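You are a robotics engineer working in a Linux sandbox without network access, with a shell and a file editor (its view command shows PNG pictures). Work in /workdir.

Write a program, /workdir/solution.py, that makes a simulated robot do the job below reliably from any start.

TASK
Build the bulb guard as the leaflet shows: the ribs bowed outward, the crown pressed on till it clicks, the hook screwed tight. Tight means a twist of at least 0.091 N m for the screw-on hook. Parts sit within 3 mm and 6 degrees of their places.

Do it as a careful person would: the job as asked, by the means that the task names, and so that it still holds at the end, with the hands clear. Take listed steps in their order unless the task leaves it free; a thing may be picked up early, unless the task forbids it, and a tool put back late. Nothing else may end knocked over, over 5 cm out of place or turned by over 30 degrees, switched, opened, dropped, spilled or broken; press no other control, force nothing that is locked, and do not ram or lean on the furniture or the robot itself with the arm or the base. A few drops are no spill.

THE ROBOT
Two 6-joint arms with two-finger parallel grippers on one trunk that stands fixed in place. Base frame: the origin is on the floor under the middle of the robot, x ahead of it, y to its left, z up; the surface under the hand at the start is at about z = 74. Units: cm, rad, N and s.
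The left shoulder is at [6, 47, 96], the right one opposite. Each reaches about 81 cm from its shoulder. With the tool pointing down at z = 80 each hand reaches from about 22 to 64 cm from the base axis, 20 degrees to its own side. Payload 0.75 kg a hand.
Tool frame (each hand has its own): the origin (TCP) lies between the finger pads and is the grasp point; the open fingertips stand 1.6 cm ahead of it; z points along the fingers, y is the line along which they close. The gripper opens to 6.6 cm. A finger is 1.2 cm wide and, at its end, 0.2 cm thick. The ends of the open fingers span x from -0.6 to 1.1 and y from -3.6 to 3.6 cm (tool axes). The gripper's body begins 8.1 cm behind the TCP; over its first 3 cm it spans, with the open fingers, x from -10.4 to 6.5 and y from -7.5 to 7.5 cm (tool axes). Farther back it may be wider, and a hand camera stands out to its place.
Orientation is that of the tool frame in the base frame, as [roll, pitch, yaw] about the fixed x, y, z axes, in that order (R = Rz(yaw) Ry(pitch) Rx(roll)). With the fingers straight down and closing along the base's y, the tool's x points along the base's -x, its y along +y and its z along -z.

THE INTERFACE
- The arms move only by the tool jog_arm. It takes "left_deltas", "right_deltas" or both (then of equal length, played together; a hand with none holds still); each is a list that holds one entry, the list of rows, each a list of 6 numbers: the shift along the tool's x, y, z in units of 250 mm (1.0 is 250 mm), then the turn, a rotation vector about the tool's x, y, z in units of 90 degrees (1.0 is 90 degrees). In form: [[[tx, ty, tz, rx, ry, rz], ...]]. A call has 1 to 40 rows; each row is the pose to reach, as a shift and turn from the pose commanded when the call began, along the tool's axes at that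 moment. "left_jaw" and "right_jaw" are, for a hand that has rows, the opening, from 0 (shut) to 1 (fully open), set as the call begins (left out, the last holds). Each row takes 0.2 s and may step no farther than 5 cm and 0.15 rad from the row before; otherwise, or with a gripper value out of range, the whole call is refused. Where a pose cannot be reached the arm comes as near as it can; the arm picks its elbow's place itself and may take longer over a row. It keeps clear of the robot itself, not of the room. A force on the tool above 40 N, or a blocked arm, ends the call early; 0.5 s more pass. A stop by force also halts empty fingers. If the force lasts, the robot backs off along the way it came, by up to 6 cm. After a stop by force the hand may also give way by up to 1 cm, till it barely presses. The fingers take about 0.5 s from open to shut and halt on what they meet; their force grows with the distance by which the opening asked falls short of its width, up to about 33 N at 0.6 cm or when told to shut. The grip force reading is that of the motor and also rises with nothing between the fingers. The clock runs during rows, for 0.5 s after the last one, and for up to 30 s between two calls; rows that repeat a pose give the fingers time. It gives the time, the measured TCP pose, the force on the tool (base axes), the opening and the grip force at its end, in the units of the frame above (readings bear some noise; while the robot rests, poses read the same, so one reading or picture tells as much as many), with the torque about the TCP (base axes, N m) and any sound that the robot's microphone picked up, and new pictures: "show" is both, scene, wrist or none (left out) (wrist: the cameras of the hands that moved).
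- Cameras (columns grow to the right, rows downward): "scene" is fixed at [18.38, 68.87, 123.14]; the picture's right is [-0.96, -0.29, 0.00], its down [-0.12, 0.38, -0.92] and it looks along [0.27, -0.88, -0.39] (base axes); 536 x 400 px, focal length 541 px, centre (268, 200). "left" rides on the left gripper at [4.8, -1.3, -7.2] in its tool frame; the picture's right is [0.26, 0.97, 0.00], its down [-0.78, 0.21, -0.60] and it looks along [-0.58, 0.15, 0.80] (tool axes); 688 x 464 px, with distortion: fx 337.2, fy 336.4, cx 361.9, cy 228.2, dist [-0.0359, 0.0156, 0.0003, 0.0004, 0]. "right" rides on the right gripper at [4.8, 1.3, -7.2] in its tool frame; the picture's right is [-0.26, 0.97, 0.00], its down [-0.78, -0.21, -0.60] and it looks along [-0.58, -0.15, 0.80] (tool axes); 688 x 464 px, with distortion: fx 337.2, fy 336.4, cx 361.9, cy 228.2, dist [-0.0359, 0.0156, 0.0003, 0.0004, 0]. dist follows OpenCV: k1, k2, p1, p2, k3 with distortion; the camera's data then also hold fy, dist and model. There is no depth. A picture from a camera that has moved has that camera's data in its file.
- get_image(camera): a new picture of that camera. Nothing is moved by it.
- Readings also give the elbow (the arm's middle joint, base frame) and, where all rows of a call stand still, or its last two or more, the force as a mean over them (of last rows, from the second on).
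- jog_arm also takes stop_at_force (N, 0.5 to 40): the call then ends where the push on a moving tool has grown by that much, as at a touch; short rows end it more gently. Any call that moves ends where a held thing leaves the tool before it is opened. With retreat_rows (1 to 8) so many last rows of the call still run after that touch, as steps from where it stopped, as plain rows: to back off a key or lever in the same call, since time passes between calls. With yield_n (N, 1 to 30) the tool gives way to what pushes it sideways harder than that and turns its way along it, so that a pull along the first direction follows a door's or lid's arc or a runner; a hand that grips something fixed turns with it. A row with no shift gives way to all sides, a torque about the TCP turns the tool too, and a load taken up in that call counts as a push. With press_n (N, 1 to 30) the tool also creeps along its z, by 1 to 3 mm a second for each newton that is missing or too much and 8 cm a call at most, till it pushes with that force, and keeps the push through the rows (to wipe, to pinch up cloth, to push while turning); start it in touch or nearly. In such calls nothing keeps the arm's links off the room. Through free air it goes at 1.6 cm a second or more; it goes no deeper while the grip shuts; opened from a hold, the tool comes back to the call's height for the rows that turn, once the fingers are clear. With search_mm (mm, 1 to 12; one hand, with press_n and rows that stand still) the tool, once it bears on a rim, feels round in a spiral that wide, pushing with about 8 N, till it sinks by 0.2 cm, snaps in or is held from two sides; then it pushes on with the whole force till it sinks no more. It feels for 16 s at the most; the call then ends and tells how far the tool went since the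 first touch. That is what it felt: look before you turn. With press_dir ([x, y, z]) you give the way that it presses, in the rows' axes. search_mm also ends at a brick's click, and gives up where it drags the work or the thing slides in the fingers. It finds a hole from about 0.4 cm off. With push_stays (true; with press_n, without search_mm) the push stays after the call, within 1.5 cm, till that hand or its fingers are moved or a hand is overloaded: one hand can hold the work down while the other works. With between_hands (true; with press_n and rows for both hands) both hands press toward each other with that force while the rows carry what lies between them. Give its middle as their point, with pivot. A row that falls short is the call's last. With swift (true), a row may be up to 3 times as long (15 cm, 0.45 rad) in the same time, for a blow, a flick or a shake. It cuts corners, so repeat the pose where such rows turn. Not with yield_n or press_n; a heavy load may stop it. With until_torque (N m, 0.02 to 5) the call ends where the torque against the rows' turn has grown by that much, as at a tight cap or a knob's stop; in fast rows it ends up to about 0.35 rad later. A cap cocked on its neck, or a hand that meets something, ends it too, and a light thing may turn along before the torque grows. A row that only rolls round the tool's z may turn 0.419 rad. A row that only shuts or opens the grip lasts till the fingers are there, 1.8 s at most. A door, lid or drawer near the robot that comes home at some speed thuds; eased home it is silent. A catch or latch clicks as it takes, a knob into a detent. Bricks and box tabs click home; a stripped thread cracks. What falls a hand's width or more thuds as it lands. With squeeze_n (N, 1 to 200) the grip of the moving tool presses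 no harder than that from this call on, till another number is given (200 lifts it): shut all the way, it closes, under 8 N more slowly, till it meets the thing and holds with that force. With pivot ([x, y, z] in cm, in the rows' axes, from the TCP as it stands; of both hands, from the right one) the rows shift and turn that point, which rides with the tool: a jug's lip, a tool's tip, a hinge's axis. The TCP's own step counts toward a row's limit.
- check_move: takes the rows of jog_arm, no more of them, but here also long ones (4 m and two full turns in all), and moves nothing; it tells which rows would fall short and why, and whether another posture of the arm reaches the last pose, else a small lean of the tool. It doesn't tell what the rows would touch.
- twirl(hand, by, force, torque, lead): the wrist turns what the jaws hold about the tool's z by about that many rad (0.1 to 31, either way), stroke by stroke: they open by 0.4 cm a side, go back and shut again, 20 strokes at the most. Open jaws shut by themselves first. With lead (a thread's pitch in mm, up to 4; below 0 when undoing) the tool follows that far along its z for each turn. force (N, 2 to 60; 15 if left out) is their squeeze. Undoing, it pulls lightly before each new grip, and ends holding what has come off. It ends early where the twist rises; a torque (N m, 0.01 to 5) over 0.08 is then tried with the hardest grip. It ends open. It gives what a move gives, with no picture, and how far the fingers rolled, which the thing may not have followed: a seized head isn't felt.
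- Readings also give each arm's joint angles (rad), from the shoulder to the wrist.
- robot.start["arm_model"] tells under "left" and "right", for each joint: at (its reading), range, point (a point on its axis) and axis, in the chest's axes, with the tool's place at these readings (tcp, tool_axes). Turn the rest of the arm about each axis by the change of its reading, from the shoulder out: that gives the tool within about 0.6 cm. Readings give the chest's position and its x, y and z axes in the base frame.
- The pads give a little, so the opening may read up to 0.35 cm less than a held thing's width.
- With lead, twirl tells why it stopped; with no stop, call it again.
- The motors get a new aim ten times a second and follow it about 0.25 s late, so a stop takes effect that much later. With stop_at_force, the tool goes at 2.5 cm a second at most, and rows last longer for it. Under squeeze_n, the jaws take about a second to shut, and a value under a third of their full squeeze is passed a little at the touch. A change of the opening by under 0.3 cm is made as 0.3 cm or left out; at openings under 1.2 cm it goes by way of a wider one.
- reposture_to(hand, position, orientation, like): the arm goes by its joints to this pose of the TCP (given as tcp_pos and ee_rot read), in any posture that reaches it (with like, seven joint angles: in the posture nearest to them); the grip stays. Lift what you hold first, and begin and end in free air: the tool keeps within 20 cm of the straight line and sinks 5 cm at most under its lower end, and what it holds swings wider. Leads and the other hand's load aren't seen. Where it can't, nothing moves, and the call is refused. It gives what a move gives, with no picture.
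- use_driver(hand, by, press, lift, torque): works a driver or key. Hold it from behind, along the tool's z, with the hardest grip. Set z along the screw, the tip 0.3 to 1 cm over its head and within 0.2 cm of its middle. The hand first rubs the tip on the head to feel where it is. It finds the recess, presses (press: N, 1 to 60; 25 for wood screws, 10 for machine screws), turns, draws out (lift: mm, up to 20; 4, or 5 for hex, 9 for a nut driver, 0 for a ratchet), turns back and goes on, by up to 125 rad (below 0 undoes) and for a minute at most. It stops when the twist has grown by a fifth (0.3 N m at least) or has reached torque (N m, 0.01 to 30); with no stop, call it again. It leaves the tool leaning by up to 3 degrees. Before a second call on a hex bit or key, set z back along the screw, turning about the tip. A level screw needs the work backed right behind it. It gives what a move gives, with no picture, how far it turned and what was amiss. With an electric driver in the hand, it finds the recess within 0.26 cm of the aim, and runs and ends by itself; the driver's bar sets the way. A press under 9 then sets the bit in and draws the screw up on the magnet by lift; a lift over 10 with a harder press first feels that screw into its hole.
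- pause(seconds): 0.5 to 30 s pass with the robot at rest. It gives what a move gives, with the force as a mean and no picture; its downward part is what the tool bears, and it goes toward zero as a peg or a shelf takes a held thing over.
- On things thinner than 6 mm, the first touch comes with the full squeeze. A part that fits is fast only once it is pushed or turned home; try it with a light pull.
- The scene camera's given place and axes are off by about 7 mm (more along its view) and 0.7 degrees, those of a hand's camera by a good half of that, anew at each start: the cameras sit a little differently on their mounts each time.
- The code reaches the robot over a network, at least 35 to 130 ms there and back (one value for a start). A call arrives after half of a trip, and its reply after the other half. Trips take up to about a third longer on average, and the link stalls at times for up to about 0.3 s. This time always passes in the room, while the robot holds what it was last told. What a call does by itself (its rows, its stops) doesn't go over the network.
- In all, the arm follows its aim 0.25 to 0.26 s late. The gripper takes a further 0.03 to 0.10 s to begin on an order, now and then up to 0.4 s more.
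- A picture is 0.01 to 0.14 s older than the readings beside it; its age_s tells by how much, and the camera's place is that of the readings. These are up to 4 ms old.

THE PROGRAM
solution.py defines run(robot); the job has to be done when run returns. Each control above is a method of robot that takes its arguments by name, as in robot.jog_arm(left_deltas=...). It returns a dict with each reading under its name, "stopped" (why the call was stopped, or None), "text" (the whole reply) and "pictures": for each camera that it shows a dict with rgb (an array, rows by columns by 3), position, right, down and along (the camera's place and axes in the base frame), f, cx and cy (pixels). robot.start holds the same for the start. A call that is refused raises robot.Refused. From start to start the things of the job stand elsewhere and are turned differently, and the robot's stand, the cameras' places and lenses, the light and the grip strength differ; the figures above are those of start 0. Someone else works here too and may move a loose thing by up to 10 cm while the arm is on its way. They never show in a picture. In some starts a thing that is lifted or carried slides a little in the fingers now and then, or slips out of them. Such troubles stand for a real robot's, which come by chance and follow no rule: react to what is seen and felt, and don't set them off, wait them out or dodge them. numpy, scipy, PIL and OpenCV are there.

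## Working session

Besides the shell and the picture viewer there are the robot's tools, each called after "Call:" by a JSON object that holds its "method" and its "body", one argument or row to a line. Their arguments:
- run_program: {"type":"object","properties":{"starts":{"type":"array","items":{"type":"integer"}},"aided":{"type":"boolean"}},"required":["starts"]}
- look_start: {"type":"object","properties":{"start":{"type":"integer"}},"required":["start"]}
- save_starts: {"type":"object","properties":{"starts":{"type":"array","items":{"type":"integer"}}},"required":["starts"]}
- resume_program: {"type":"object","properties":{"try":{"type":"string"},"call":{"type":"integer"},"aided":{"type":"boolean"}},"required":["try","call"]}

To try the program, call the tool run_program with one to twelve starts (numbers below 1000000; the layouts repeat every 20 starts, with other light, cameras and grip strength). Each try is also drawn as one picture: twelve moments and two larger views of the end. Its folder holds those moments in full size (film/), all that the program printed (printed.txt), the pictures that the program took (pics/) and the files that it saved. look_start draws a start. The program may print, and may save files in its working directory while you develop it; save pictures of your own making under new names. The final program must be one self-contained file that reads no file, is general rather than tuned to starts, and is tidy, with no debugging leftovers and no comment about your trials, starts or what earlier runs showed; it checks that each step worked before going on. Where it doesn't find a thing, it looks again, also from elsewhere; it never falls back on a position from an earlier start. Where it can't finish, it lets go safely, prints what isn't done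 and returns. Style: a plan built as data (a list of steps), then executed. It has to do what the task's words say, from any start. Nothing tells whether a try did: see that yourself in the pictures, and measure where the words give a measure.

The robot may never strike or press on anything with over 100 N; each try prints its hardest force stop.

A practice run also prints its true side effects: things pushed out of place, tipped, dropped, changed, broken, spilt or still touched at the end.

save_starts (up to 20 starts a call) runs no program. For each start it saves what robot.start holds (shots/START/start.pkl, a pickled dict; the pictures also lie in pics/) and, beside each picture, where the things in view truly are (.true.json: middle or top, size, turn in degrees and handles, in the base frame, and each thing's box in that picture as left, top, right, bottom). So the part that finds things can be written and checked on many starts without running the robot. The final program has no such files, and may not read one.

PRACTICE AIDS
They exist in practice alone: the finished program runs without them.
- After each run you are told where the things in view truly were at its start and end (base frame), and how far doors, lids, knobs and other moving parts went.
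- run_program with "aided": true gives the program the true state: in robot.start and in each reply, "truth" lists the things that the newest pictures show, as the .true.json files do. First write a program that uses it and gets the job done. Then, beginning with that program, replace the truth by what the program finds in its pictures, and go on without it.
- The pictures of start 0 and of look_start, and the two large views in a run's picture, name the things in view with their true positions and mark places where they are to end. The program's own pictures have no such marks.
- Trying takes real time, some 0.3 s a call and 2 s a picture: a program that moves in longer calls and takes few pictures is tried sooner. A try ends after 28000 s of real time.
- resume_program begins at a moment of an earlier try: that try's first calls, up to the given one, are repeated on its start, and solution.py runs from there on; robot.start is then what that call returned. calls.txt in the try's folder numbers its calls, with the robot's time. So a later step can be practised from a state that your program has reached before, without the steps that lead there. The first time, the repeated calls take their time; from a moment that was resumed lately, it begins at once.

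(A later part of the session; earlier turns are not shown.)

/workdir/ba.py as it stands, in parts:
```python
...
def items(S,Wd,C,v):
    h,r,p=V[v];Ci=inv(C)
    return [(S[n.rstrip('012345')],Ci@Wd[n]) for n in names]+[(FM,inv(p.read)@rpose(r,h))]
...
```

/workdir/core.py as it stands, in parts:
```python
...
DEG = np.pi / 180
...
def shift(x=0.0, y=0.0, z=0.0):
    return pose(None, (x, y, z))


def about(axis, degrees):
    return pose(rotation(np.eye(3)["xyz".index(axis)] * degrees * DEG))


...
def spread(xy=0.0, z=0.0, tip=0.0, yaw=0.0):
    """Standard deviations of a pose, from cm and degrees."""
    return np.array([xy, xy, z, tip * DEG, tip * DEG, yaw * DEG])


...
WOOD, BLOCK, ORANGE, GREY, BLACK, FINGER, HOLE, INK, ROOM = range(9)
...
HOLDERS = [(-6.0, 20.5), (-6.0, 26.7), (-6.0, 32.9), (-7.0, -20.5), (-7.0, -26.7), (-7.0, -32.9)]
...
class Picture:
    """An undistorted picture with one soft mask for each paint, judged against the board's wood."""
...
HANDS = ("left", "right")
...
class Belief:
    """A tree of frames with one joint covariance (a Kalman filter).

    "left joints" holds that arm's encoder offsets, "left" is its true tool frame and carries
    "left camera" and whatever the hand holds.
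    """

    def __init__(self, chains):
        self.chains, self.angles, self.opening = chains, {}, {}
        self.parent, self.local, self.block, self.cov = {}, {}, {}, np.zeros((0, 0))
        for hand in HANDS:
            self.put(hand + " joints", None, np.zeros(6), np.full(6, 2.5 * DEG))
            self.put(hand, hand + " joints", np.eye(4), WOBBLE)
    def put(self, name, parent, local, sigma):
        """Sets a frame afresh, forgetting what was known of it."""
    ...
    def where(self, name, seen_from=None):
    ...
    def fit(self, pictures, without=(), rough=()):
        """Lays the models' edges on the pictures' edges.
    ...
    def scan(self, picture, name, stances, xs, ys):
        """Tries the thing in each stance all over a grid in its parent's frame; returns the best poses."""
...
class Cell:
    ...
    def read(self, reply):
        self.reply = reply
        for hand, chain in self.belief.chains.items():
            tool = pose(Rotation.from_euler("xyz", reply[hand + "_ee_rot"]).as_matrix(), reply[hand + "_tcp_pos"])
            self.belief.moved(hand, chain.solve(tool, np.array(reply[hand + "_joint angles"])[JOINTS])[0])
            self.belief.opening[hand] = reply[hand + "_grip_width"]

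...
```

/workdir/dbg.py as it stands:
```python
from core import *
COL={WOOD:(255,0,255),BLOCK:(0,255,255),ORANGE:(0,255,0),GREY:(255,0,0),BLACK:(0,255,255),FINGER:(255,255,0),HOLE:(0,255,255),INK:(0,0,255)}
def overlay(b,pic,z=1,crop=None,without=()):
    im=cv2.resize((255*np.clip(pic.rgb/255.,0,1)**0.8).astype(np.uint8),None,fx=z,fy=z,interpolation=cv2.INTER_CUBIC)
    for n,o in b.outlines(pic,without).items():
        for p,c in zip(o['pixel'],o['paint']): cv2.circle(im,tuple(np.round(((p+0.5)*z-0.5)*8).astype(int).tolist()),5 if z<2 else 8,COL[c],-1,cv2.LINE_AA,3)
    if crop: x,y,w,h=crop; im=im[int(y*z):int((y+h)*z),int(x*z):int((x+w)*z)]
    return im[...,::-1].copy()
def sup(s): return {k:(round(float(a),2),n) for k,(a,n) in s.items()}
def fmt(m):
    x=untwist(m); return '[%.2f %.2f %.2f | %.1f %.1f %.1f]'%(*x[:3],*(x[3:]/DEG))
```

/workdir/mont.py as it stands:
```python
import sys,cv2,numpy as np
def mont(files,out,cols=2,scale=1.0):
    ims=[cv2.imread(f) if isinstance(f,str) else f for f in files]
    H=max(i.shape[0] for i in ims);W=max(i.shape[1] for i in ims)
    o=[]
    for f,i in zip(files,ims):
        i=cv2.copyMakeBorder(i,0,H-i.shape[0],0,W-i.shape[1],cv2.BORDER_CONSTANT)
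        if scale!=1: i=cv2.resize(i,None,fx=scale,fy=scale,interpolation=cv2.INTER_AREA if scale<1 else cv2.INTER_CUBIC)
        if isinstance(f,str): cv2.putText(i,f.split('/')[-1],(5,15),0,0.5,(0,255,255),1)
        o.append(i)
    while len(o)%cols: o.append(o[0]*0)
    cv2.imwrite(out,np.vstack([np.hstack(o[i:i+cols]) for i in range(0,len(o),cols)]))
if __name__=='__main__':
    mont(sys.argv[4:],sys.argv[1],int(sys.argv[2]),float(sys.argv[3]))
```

View /workdir/my/a.png

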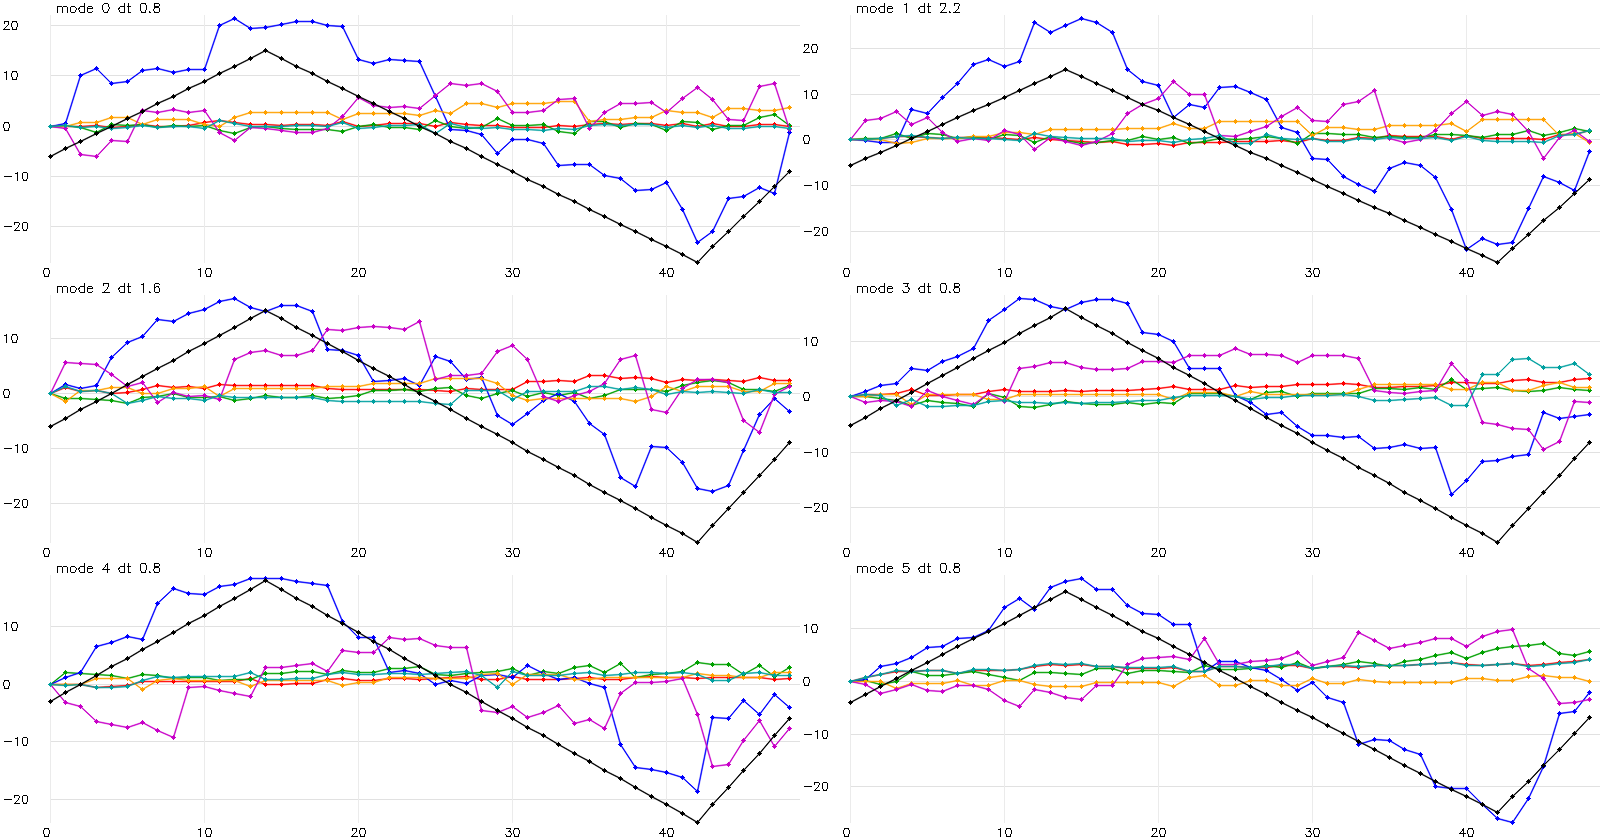

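```bash
cd /workdir && cat > t2.py <<'E'
import pickle,json,time,sys,glob
from dbg import *
from mont import mont
out=[]
class Fake:
    def __init__(s,start): s.start=start
for s in (5,10,15,17):
    start,pics=pickle.load(open(f'runs/007_start{s}/pics.pkl','rb'))
    for h,p,r in pics:
        out.append(cv2.resize(p['rgb'][...,::-1],None,fx=0.4,fy=0.4,interpolation=cv2.INTER_AREA))
mont(out,'my/a.png',6,1)
E
python3 t2.py
```

```text
(no output)
```

View /workdir/my/a.png

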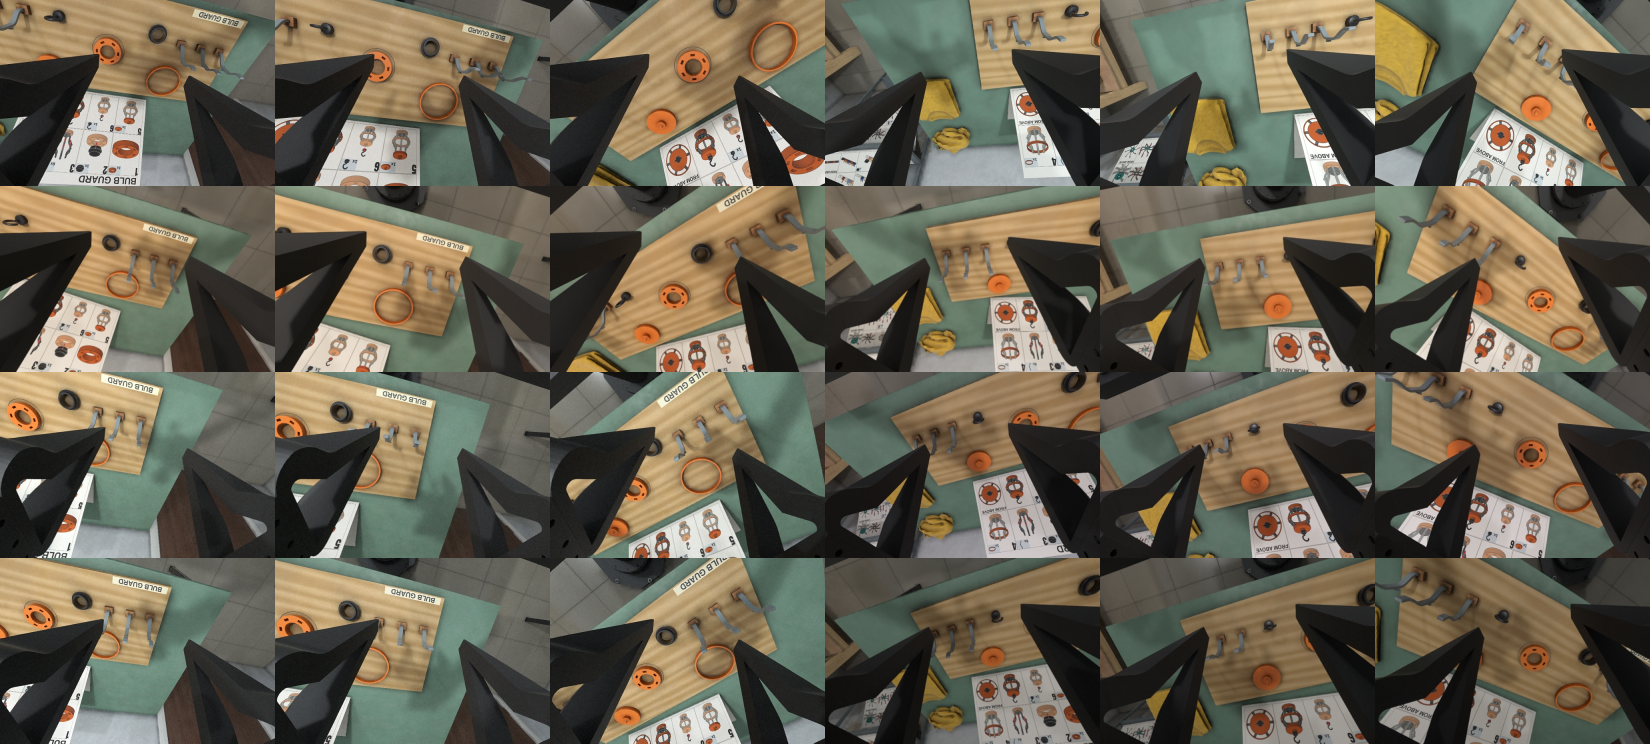

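```bash
cd /workdir && cat > t2.py <<'E'
import pickle,json,time,sys,glob
from dbg import *
from mont import mont
out=[]
class Fake:
    def __init__(s,start): s.start=start
for s in (5,10,15,17):
    start,pics=pickle.load(open(f'runs/007_start{s}/pics.pkl','rb'))
    c=Cell(Fake(start));b=c.belief
    for k in (1,4,0,2,3,5):
        h,p,r=pics[k];c.read(r);p=Picture(p,h+' camera');t=time.time()
        if k in(1,4):
            su=b.fit([p],without=[n for n in b.local if n not in HANDS],rough=[([h],30)])
        if k==1:
            b.put('board',None,shift(45,0,76.1),spread())
            cand=b.scan(p,'board',[shift(z=76.1)@about('z',a) for a in range(-15,16,3)],np.arange(30,62,1.),np.arange(-25,26,1.))
            b.put('board',None,cand[0][1],spread(4,.5,0,5)); b.put('holders','board',np.eye(4),spread())
            for i,(x,y) in enumerate(HOLDERS): b.put('rib %d'%i,'board',shift(x,y,0)@about('y',3.2),spread(.03,.02,1,1))
        fixed=[n for n in b.local if n not in HANDS]
        su=b.fit([p],rough=[(fixed,50 if k==4 else 20)])
        if k in (1,4):
          for n in(('collar','hoop','bush') if k==1 else ('crown','hook')):
            b.put(n,'board',np.eye(4),spread(.5))
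            q=b.scan(p,n,[np.eye(4)],np.arange(-15,15,.4),np.arange(-36,36,.4)); b.put(n,'board',q[0][1]@about('z',30 if n=='collar' else -90),spread(.5,0,0,10 if n in('collar','hook') else 0)); print('%s %.2f/%.2f (%.1f,%.1f)'%(n,q[0][0],q[1][0],*q[0][1][:2,3]),end=' ')
          su=b.fit([p])
        print(s,k,round(time.time()-t,1),' '.join('%s:%.2f'%(n,v[0]) for n,v in su.items() if v[1]>10))
        if k in(1,4,2): out.append(overlay(b,p))
    print(fmt(b.where('board')),np.round(b.local['left joints']/DEG,1),np.round(b.local['right joints']/DEG,1),[fmt(b.local[n])[1:12] for n in('collar','hoop','bush','crown','hook')])
mont(out,'my/a.png',3,0.75)
E
python3 t2.py
```

```text
collar 0.66/0.35 (-0.2,-0.0) hoop 0.88/0.15 (7.4,19.2) bush 0.79/0.38 (-7.0,12.8) 5 1 1.3 board:0.98 holders:0.89 rib 0:0.94 rib 1:0.94 rib 2:0.79 rib 3:0.79 collar:0.92 hoop:0.94 bush:0.41 left:1.00
crown 0.03/0.03 (-9.8,-19.2) hook 0.79/0.50 (-7.4,-12.8) 5 4 1.3 board:1.00 holders:0.71 rib 3:0.95 rib 4:0.98 rib 5:1.00 crown:0.00 hook:0.95 right:1.00
5 0 0.7 board:0.98 holders:0.96 rib 0:0.93 rib 1:0.97 rib 2:0.86 rib 3:0.96 collar:0.99 hoop:0.95 bush:0.20 crown:0.00 hook:0.95 left:0.98
5 2 0.4 board:1.00 collar:0.93 hoop:0.94 bush:0.25 left:1.00
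5 3 0.4 board:1.00 holders:0.89 rib 3:0.96 rib 4:0.98 rib 5:1.00 crown:0.00 hook:0.94 right:0.97
5 5 0.4 board:0.98 holders:0.89 rib 3:0.97 rib 4:0.88 rib 5:0.95 collar:1.00 hoop:0.97 crown:0.00 right:0.96
[41.62 15.34 76.07 | -0.0 0.0 1.1] [ 0.7  0.1 -0.3 -2.3  1.3 -1.1] [ 2.   0.2 -0.  -3.7 -1.7 -4.3] ['-0.00 -0.01', '7.55 19.05 ', '-7.02 13.07', '-9.78 -19.1', '-7.00 -12.5']
collar 0.33/0.33 (9.4,19.6) hoop 0.70/0.13 (7.8,19.2) bush 0.83/0.29 (-7.4,13.6) 10 1 1.1 board:1.00 holders:0.86 rib 0:1.00 rib 1:1.00 rib 2:0.91 collar:0.15 hoop:0.93 bush:0.50 left:1.00
crown 0.99/0.20 (8.2,-17.2) hook 0.38/0.21 (-7.0,-12.8) 10 4 0.8 board:1.00 holders:0.76 rib 3:1.00 rib 4:0.97 rib 5:0.78 crown:1.00 right:1.00
10 0 0.4 board:0.97 holders:0.88 rib 0:1.00 rib 1:1.00 rib 2:0.90 collar:0.10 hoop:0.98 bush:0.41 hook:0.89 left:0.93
10 2 0.6 board:0.89 holders:0.78 rib 0:0.94 rib 1:0.96 rib 2:0.93 rib 3:0.89 collar:0.00 hoop:0.94 bush:0.21 crown:1.00 hook:0.97 left:1.00
10 3 0.4 board:0.98 holders:0.77 rib 3:1.00 rib 4:0.97 rib 5:0.73 bush:0.57 crown:1.00 right:0.99
10 5 0.6 board:0.89 holders:0.85 rib 3:0.90 rib 4:0.92 rib 5:0.96 collar:0.10 hoop:0.92 bush:0.11 crown:0.97 hook:0.93 right:1.00
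[49.68 1.18 76.10 | 0.0 -0.0 -0.4] [-1.1 -0.3 -0.   2.5  0.  -1. ] [-0.4 -0.2 -0.1  0.8  0.4 -4.9] ['9.45 19.46 ', '7.56 19.01 ', '-7.28 13.34', '8.50 -17.00', '-7.00 -12.5']
collar 0.44/0.28 (0.2,1.6) hoop 0.40/0.12 (7.4,18.8) bush 0.87/0.27 (-7.0,13.6) 15 1 1.3 board:1.00 holders:0.74 rib 0:0.75 rib 1:0.86 rib 2:1.00 collar:0.17 hoop:0.96 bush:0.51 left:0.98
crown 0.99/0.20 (8.6,-16.8) hook 0.71/0.44 (-6.2,-12.4) 15 4 1.1 board:0.95 holders:0.82 rib 3:0.88 rib 4:0.74 bush:0.62 crown:1.00 hook:0.95 right:0.98
15 0 0.5 board:0.84 holders:0.93 rib 0:1.00 rib 1:0.96 rib 2:1.00 collar:0.15 hoop:0.96 bush:0.33 left:0.86
15 2 0.6 board:0.99 holders:0.80 rib 0:0.87 rib 1:1.00 rib 2:0.98 collar:0.14 hoop:0.98 bush:0.73 crown:0.95 left:1.00
15 3 0.5 board:0.78 holders:0.83 rib 3:0.83 rib 4:0.82 rib 5:0.69 collar:0.04 hoop:0.98 bush:0.06 crown:1.00 hook:1.00 right:0.99
15 5 0.5 board:1.00 holders:0.86 rib 3:0.89 rib 4:0.96 collar:0.09 hoop:0.98 crown:0.94 hook:0.89 right:0.99
[44.42 -9.07 75.85 | 0.0 -0.0 2.0] [ 0.   0.1 -0.1  0.   1.2 -0.8] [-0.3 -0.  -0.   0.4 -0.2  2.2] ['0.62 1.29 0', '7.56 18.99 ', '-7.23 13.51', '8.55 -16.99', '-6.95 -12.4']
collar 0.53/0.31 (0.2,0.8) hoop 0.53/0.16 (7.4,18.8) bush 0.81/0.24 (-7.8,13.6) 17 1 1.0 board:1.00 holders:0.90 rib 1:1.00 rib 2:0.94 collar:0.97 hoop:0.99 bush:0.51 left:0.99
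crown 0.99/0.21 (8.6,-16.8) hook 0.66/0.25 (-6.6,-12.4) 17 4 1.2 board:0.98 holders:0.70 rib 3:0.93 rib 4:0.91 collar:0.93 bush:0.62 crown:0.98 hook:0.86 right:0.99
17 0 0.5 board:1.00 holders:0.88 rib 0:0.67 rib 1:0.98 rib 2:1.00 collar:0.97 hoop:0.97 bush:0.63 left:0.89
17 2 0.5 board:0.98 holders:0.96 rib 0:0.83 rib 1:1.00 rib 2:0.88 collar:0.95 hoop:0.94 bush:0.55 crown:1.00 left:0.98
17 3 0.6 board:0.94 holders:0.79 rib 3:0.91 rib 4:0.95 rib 5:0.81 bush:0.84 crown:1.00 hook:1.00 right:0.97
17 5 0.6 board:1.00 holders:0.80 rib 0:0.95 rib 3:0.91 rib 4:0.95 rib 5:0.88 collar:0.96 hoop:0.95 bush:0.33 hook:1.00 right:0.99
[48.77 -5.49 76.02 | 0.0 0.0 1.7] [ 1.   0.1  0.  -3.  -0.7 -0.4] [-0.4  0.4 -0.6  1.2  0.1  1.4] ['0.00 0.02 0', '7.57 19.00 ', '-7.50 13.32', '8.52 -16.98', '-6.97 -12.4']
```

View /workdir/my/a.png

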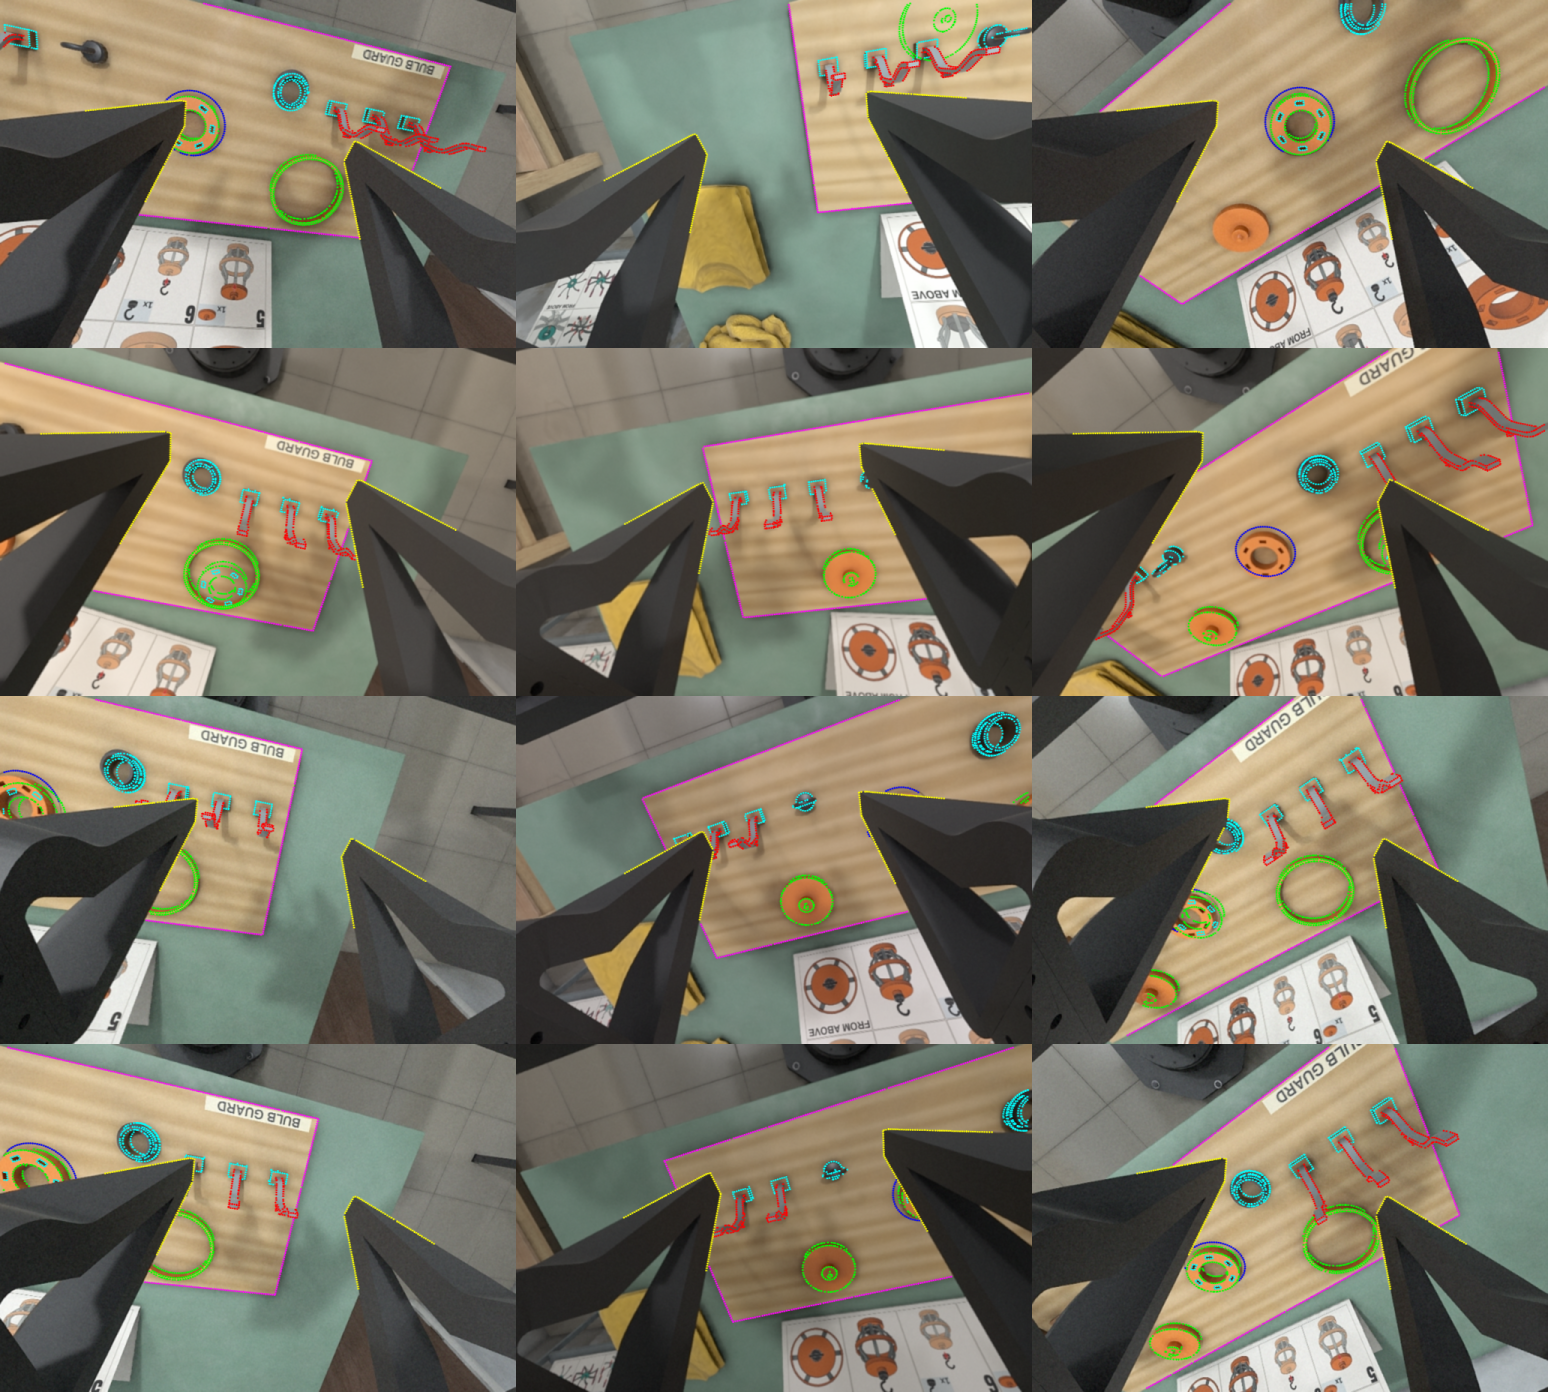

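```bash
cd /workdir && cat > t4.py <<'E'
import pickle
from dbg import *
from mont import mont
out=[]
for s,k,(x,y) in ((5,1,(387,120)),(10,2,(380,170)),(15,2,(262,187)),(17,2,(292,192))):
    start,pics=pickle.load(open(f'runs/007_start{s}/pics.pkl','rb'))
    p=Picture(pics[k][1],'left camera');log=np.log(p.rgb+6)
    red,blue=log[...,0]-log[...,1],log[...,2]-log[...,1]; w=p.masks[WOOD]>0.9
    red-=np.median(red[w]);blue-=np.median(blue[w])
    c=lambda im:cv2.resize(np.clip(im[y-40:y+40,x-40:x+40],0,255).astype(np.uint8),None,fx=3.5,fy=3.5,interpolation=cv2.INTER_NEAREST)
    g=lambda im:np.repeat(im[...,None],3,2)
    out+=[c(255*(p.rgb[...,::-1]/255).clip(0,1)**0.6),c(g(p.masks[BLACK]*255)),c(g(128+blue*300)),c(g(128+red*300)),c(g(255+p.light*130))]
    print(np.round([p.light[y,x-30:x+30:3],blue[y,x-30:x+30:3],red[y,x-30:x+30:3]],1).tolist())
mont(out,'my/a.png',5,1)
E
python3 t4.py | tr -d ' '
```

```text
[[-0.10000000149011612,-0.20000000298023224,-0.30000001192092896,-0.699999988079071,-0.800000011920929,-0.5,-0.5,-0.5,-0.4000000059604645,-0.4000000059604645,-0.4000000059604645,-0.5,-0.5,-0.5,-0.5,-1.0,-0.8999999761581421,-0.699999988079071,-0.5,-0.20000000298023224],[-0.0,0.0,0.10000000149011612,0.30000001192092896,0.4000000059604645,0.30000001192092896,0.20000000298023224,0.20000000298023224,0.10000000149011612,0.10000000149011612,0.10000000149011612,0.10000000149011612,0.10000000149011612,0.10000000149011612,0.10000000149011612,-0.0,0.0,0.30000001192092896,0.10000000149011612,0.0],[-0.0,-0.0,-0.0,-0.20000000298023224,-0.20000000298023224,-0.20000000298023224,-0.10000000149011612,-0.0,-0.0,-0.0,-0.0,-0.0,-0.0,-0.0,-0.0,0.0,-0.0,-0.20000000298023224,-0.0,0.0]]
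[[-0.20000000298023224,-0.800000011920929,-0.800000011920929,-0.699999988079071,-1.7000000476837158,-1.399999976158142,-0.8999999761581421,-0.800000011920929,-0.800000011920929,-0.8999999761581421,-1.0,-1.100000023841858,-1.2000000476837158,-1.399999976158142,-1.5,-1.0,-0.8999999761581421,-1.5,-1.2999999523162842,-1.0],[0.0,0.20000000298023224,0.30000001192092896,0.30000001192092896,-0.0,0.0,0.10000000149011612,0.10000000149011612,0.10000000149011612,0.10000000149011612,0.10000000149011612,0.0,-0.0,0.0,-0.10000000149011612,0.10000000149011612,0.30000001192092896,0.30000001192092896,0.0,-0.10000000149011612],[-0.0,-0.10000000149011612,-0.20000000298023224,-0.20000000298023224,0.0,0.0,-0.0,-0.0,-0.0,-0.0,-0.0,-0.0,-0.0,0.0,0.0,-0.0,-0.20000000298023224,-0.20000000298023224,0.0,0.10000000149011612]]
[[-1.5,-1.7000000476837158,-1.2000000476837158,-1.2000000476837158,-1.2000000476837158,-1.2000000476837158,-0.6000000238418579,-0.4000000059604645,-0.4000000059604645,-0.4000000059604645,-0.5,-0.6000000238418579,-1.399999976158142,-1.2000000476837158,-1.100000023841858,-1.2999999523162842,-0.699999988079071,-0.20000000298023224,-0.10000000149011612,0.0],[0.20000000298023224,0.20000000298023224,0.20000000298023224,0.20000000298023224,0.20000000298023224,0.20000000298023224,0.20000000298023224,0.10000000149011612,0.10000000149011612,0.10000000149011612,0.10000000149011612,0.30000001192092896,0.20000000298023224,0.30000001192092896,0.30000001192092896,-0.0,-0.0,-0.0,-0.0,0.0],[-0.10000000149011612,-0.20000000298023224,-0.10000000149011612,-0.10000000149011612,-0.10000000149011612,-0.10000000149011612,-0.0,-0.0,-0.0,-0.0,-0.0,-0.10000000149011612,-0.10000000149011612,-0.20000000298023224,-0.10000000149011612,0.0,0.0,0.0,-0.0,-0.0]]
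[[-0.10000000149011612,-1.0,-0.699999988079071,-0.800000011920929,-1.7000000476837158,-1.5,-0.800000011920929,-0.5,-0.5,-0.4000000059604645,-0.4000000059604645,-0.4000000059604645,-0.5,-0.5,-0.699999988079071,-0.8999999761581421,-1.2999999523162842,-1.2000000476837158,-1.0,-0.30000001192092896],[0.0,0.30000001192092896,0.4000000059604645,0.20000000298023224,-0.20000000298023224,0.10000000149011612,0.10000000149011612,0.10000000149011612,0.10000000149011612,0.10000000149011612,0.10000000149011612,0.10000000149011612,0.10000000149011612,0.10000000149011612,0.30000001192092896,0.30000001192092896,0.30000001192092896,0.30000001192092896,0.0,-0.0],[0.0,-0.20000000298023224,-0.20000000298023224,-0.10000000149011612,0.0,-0.10000000149011612,-0.0,-0.0,-0.0,0.0,-0.0,-0.0,-0.0,-0.0,-0.10000000149011612,-0.10000000149011612,-0.10000000149011612,-0.10000000149011612,0.0,0.0]]
```

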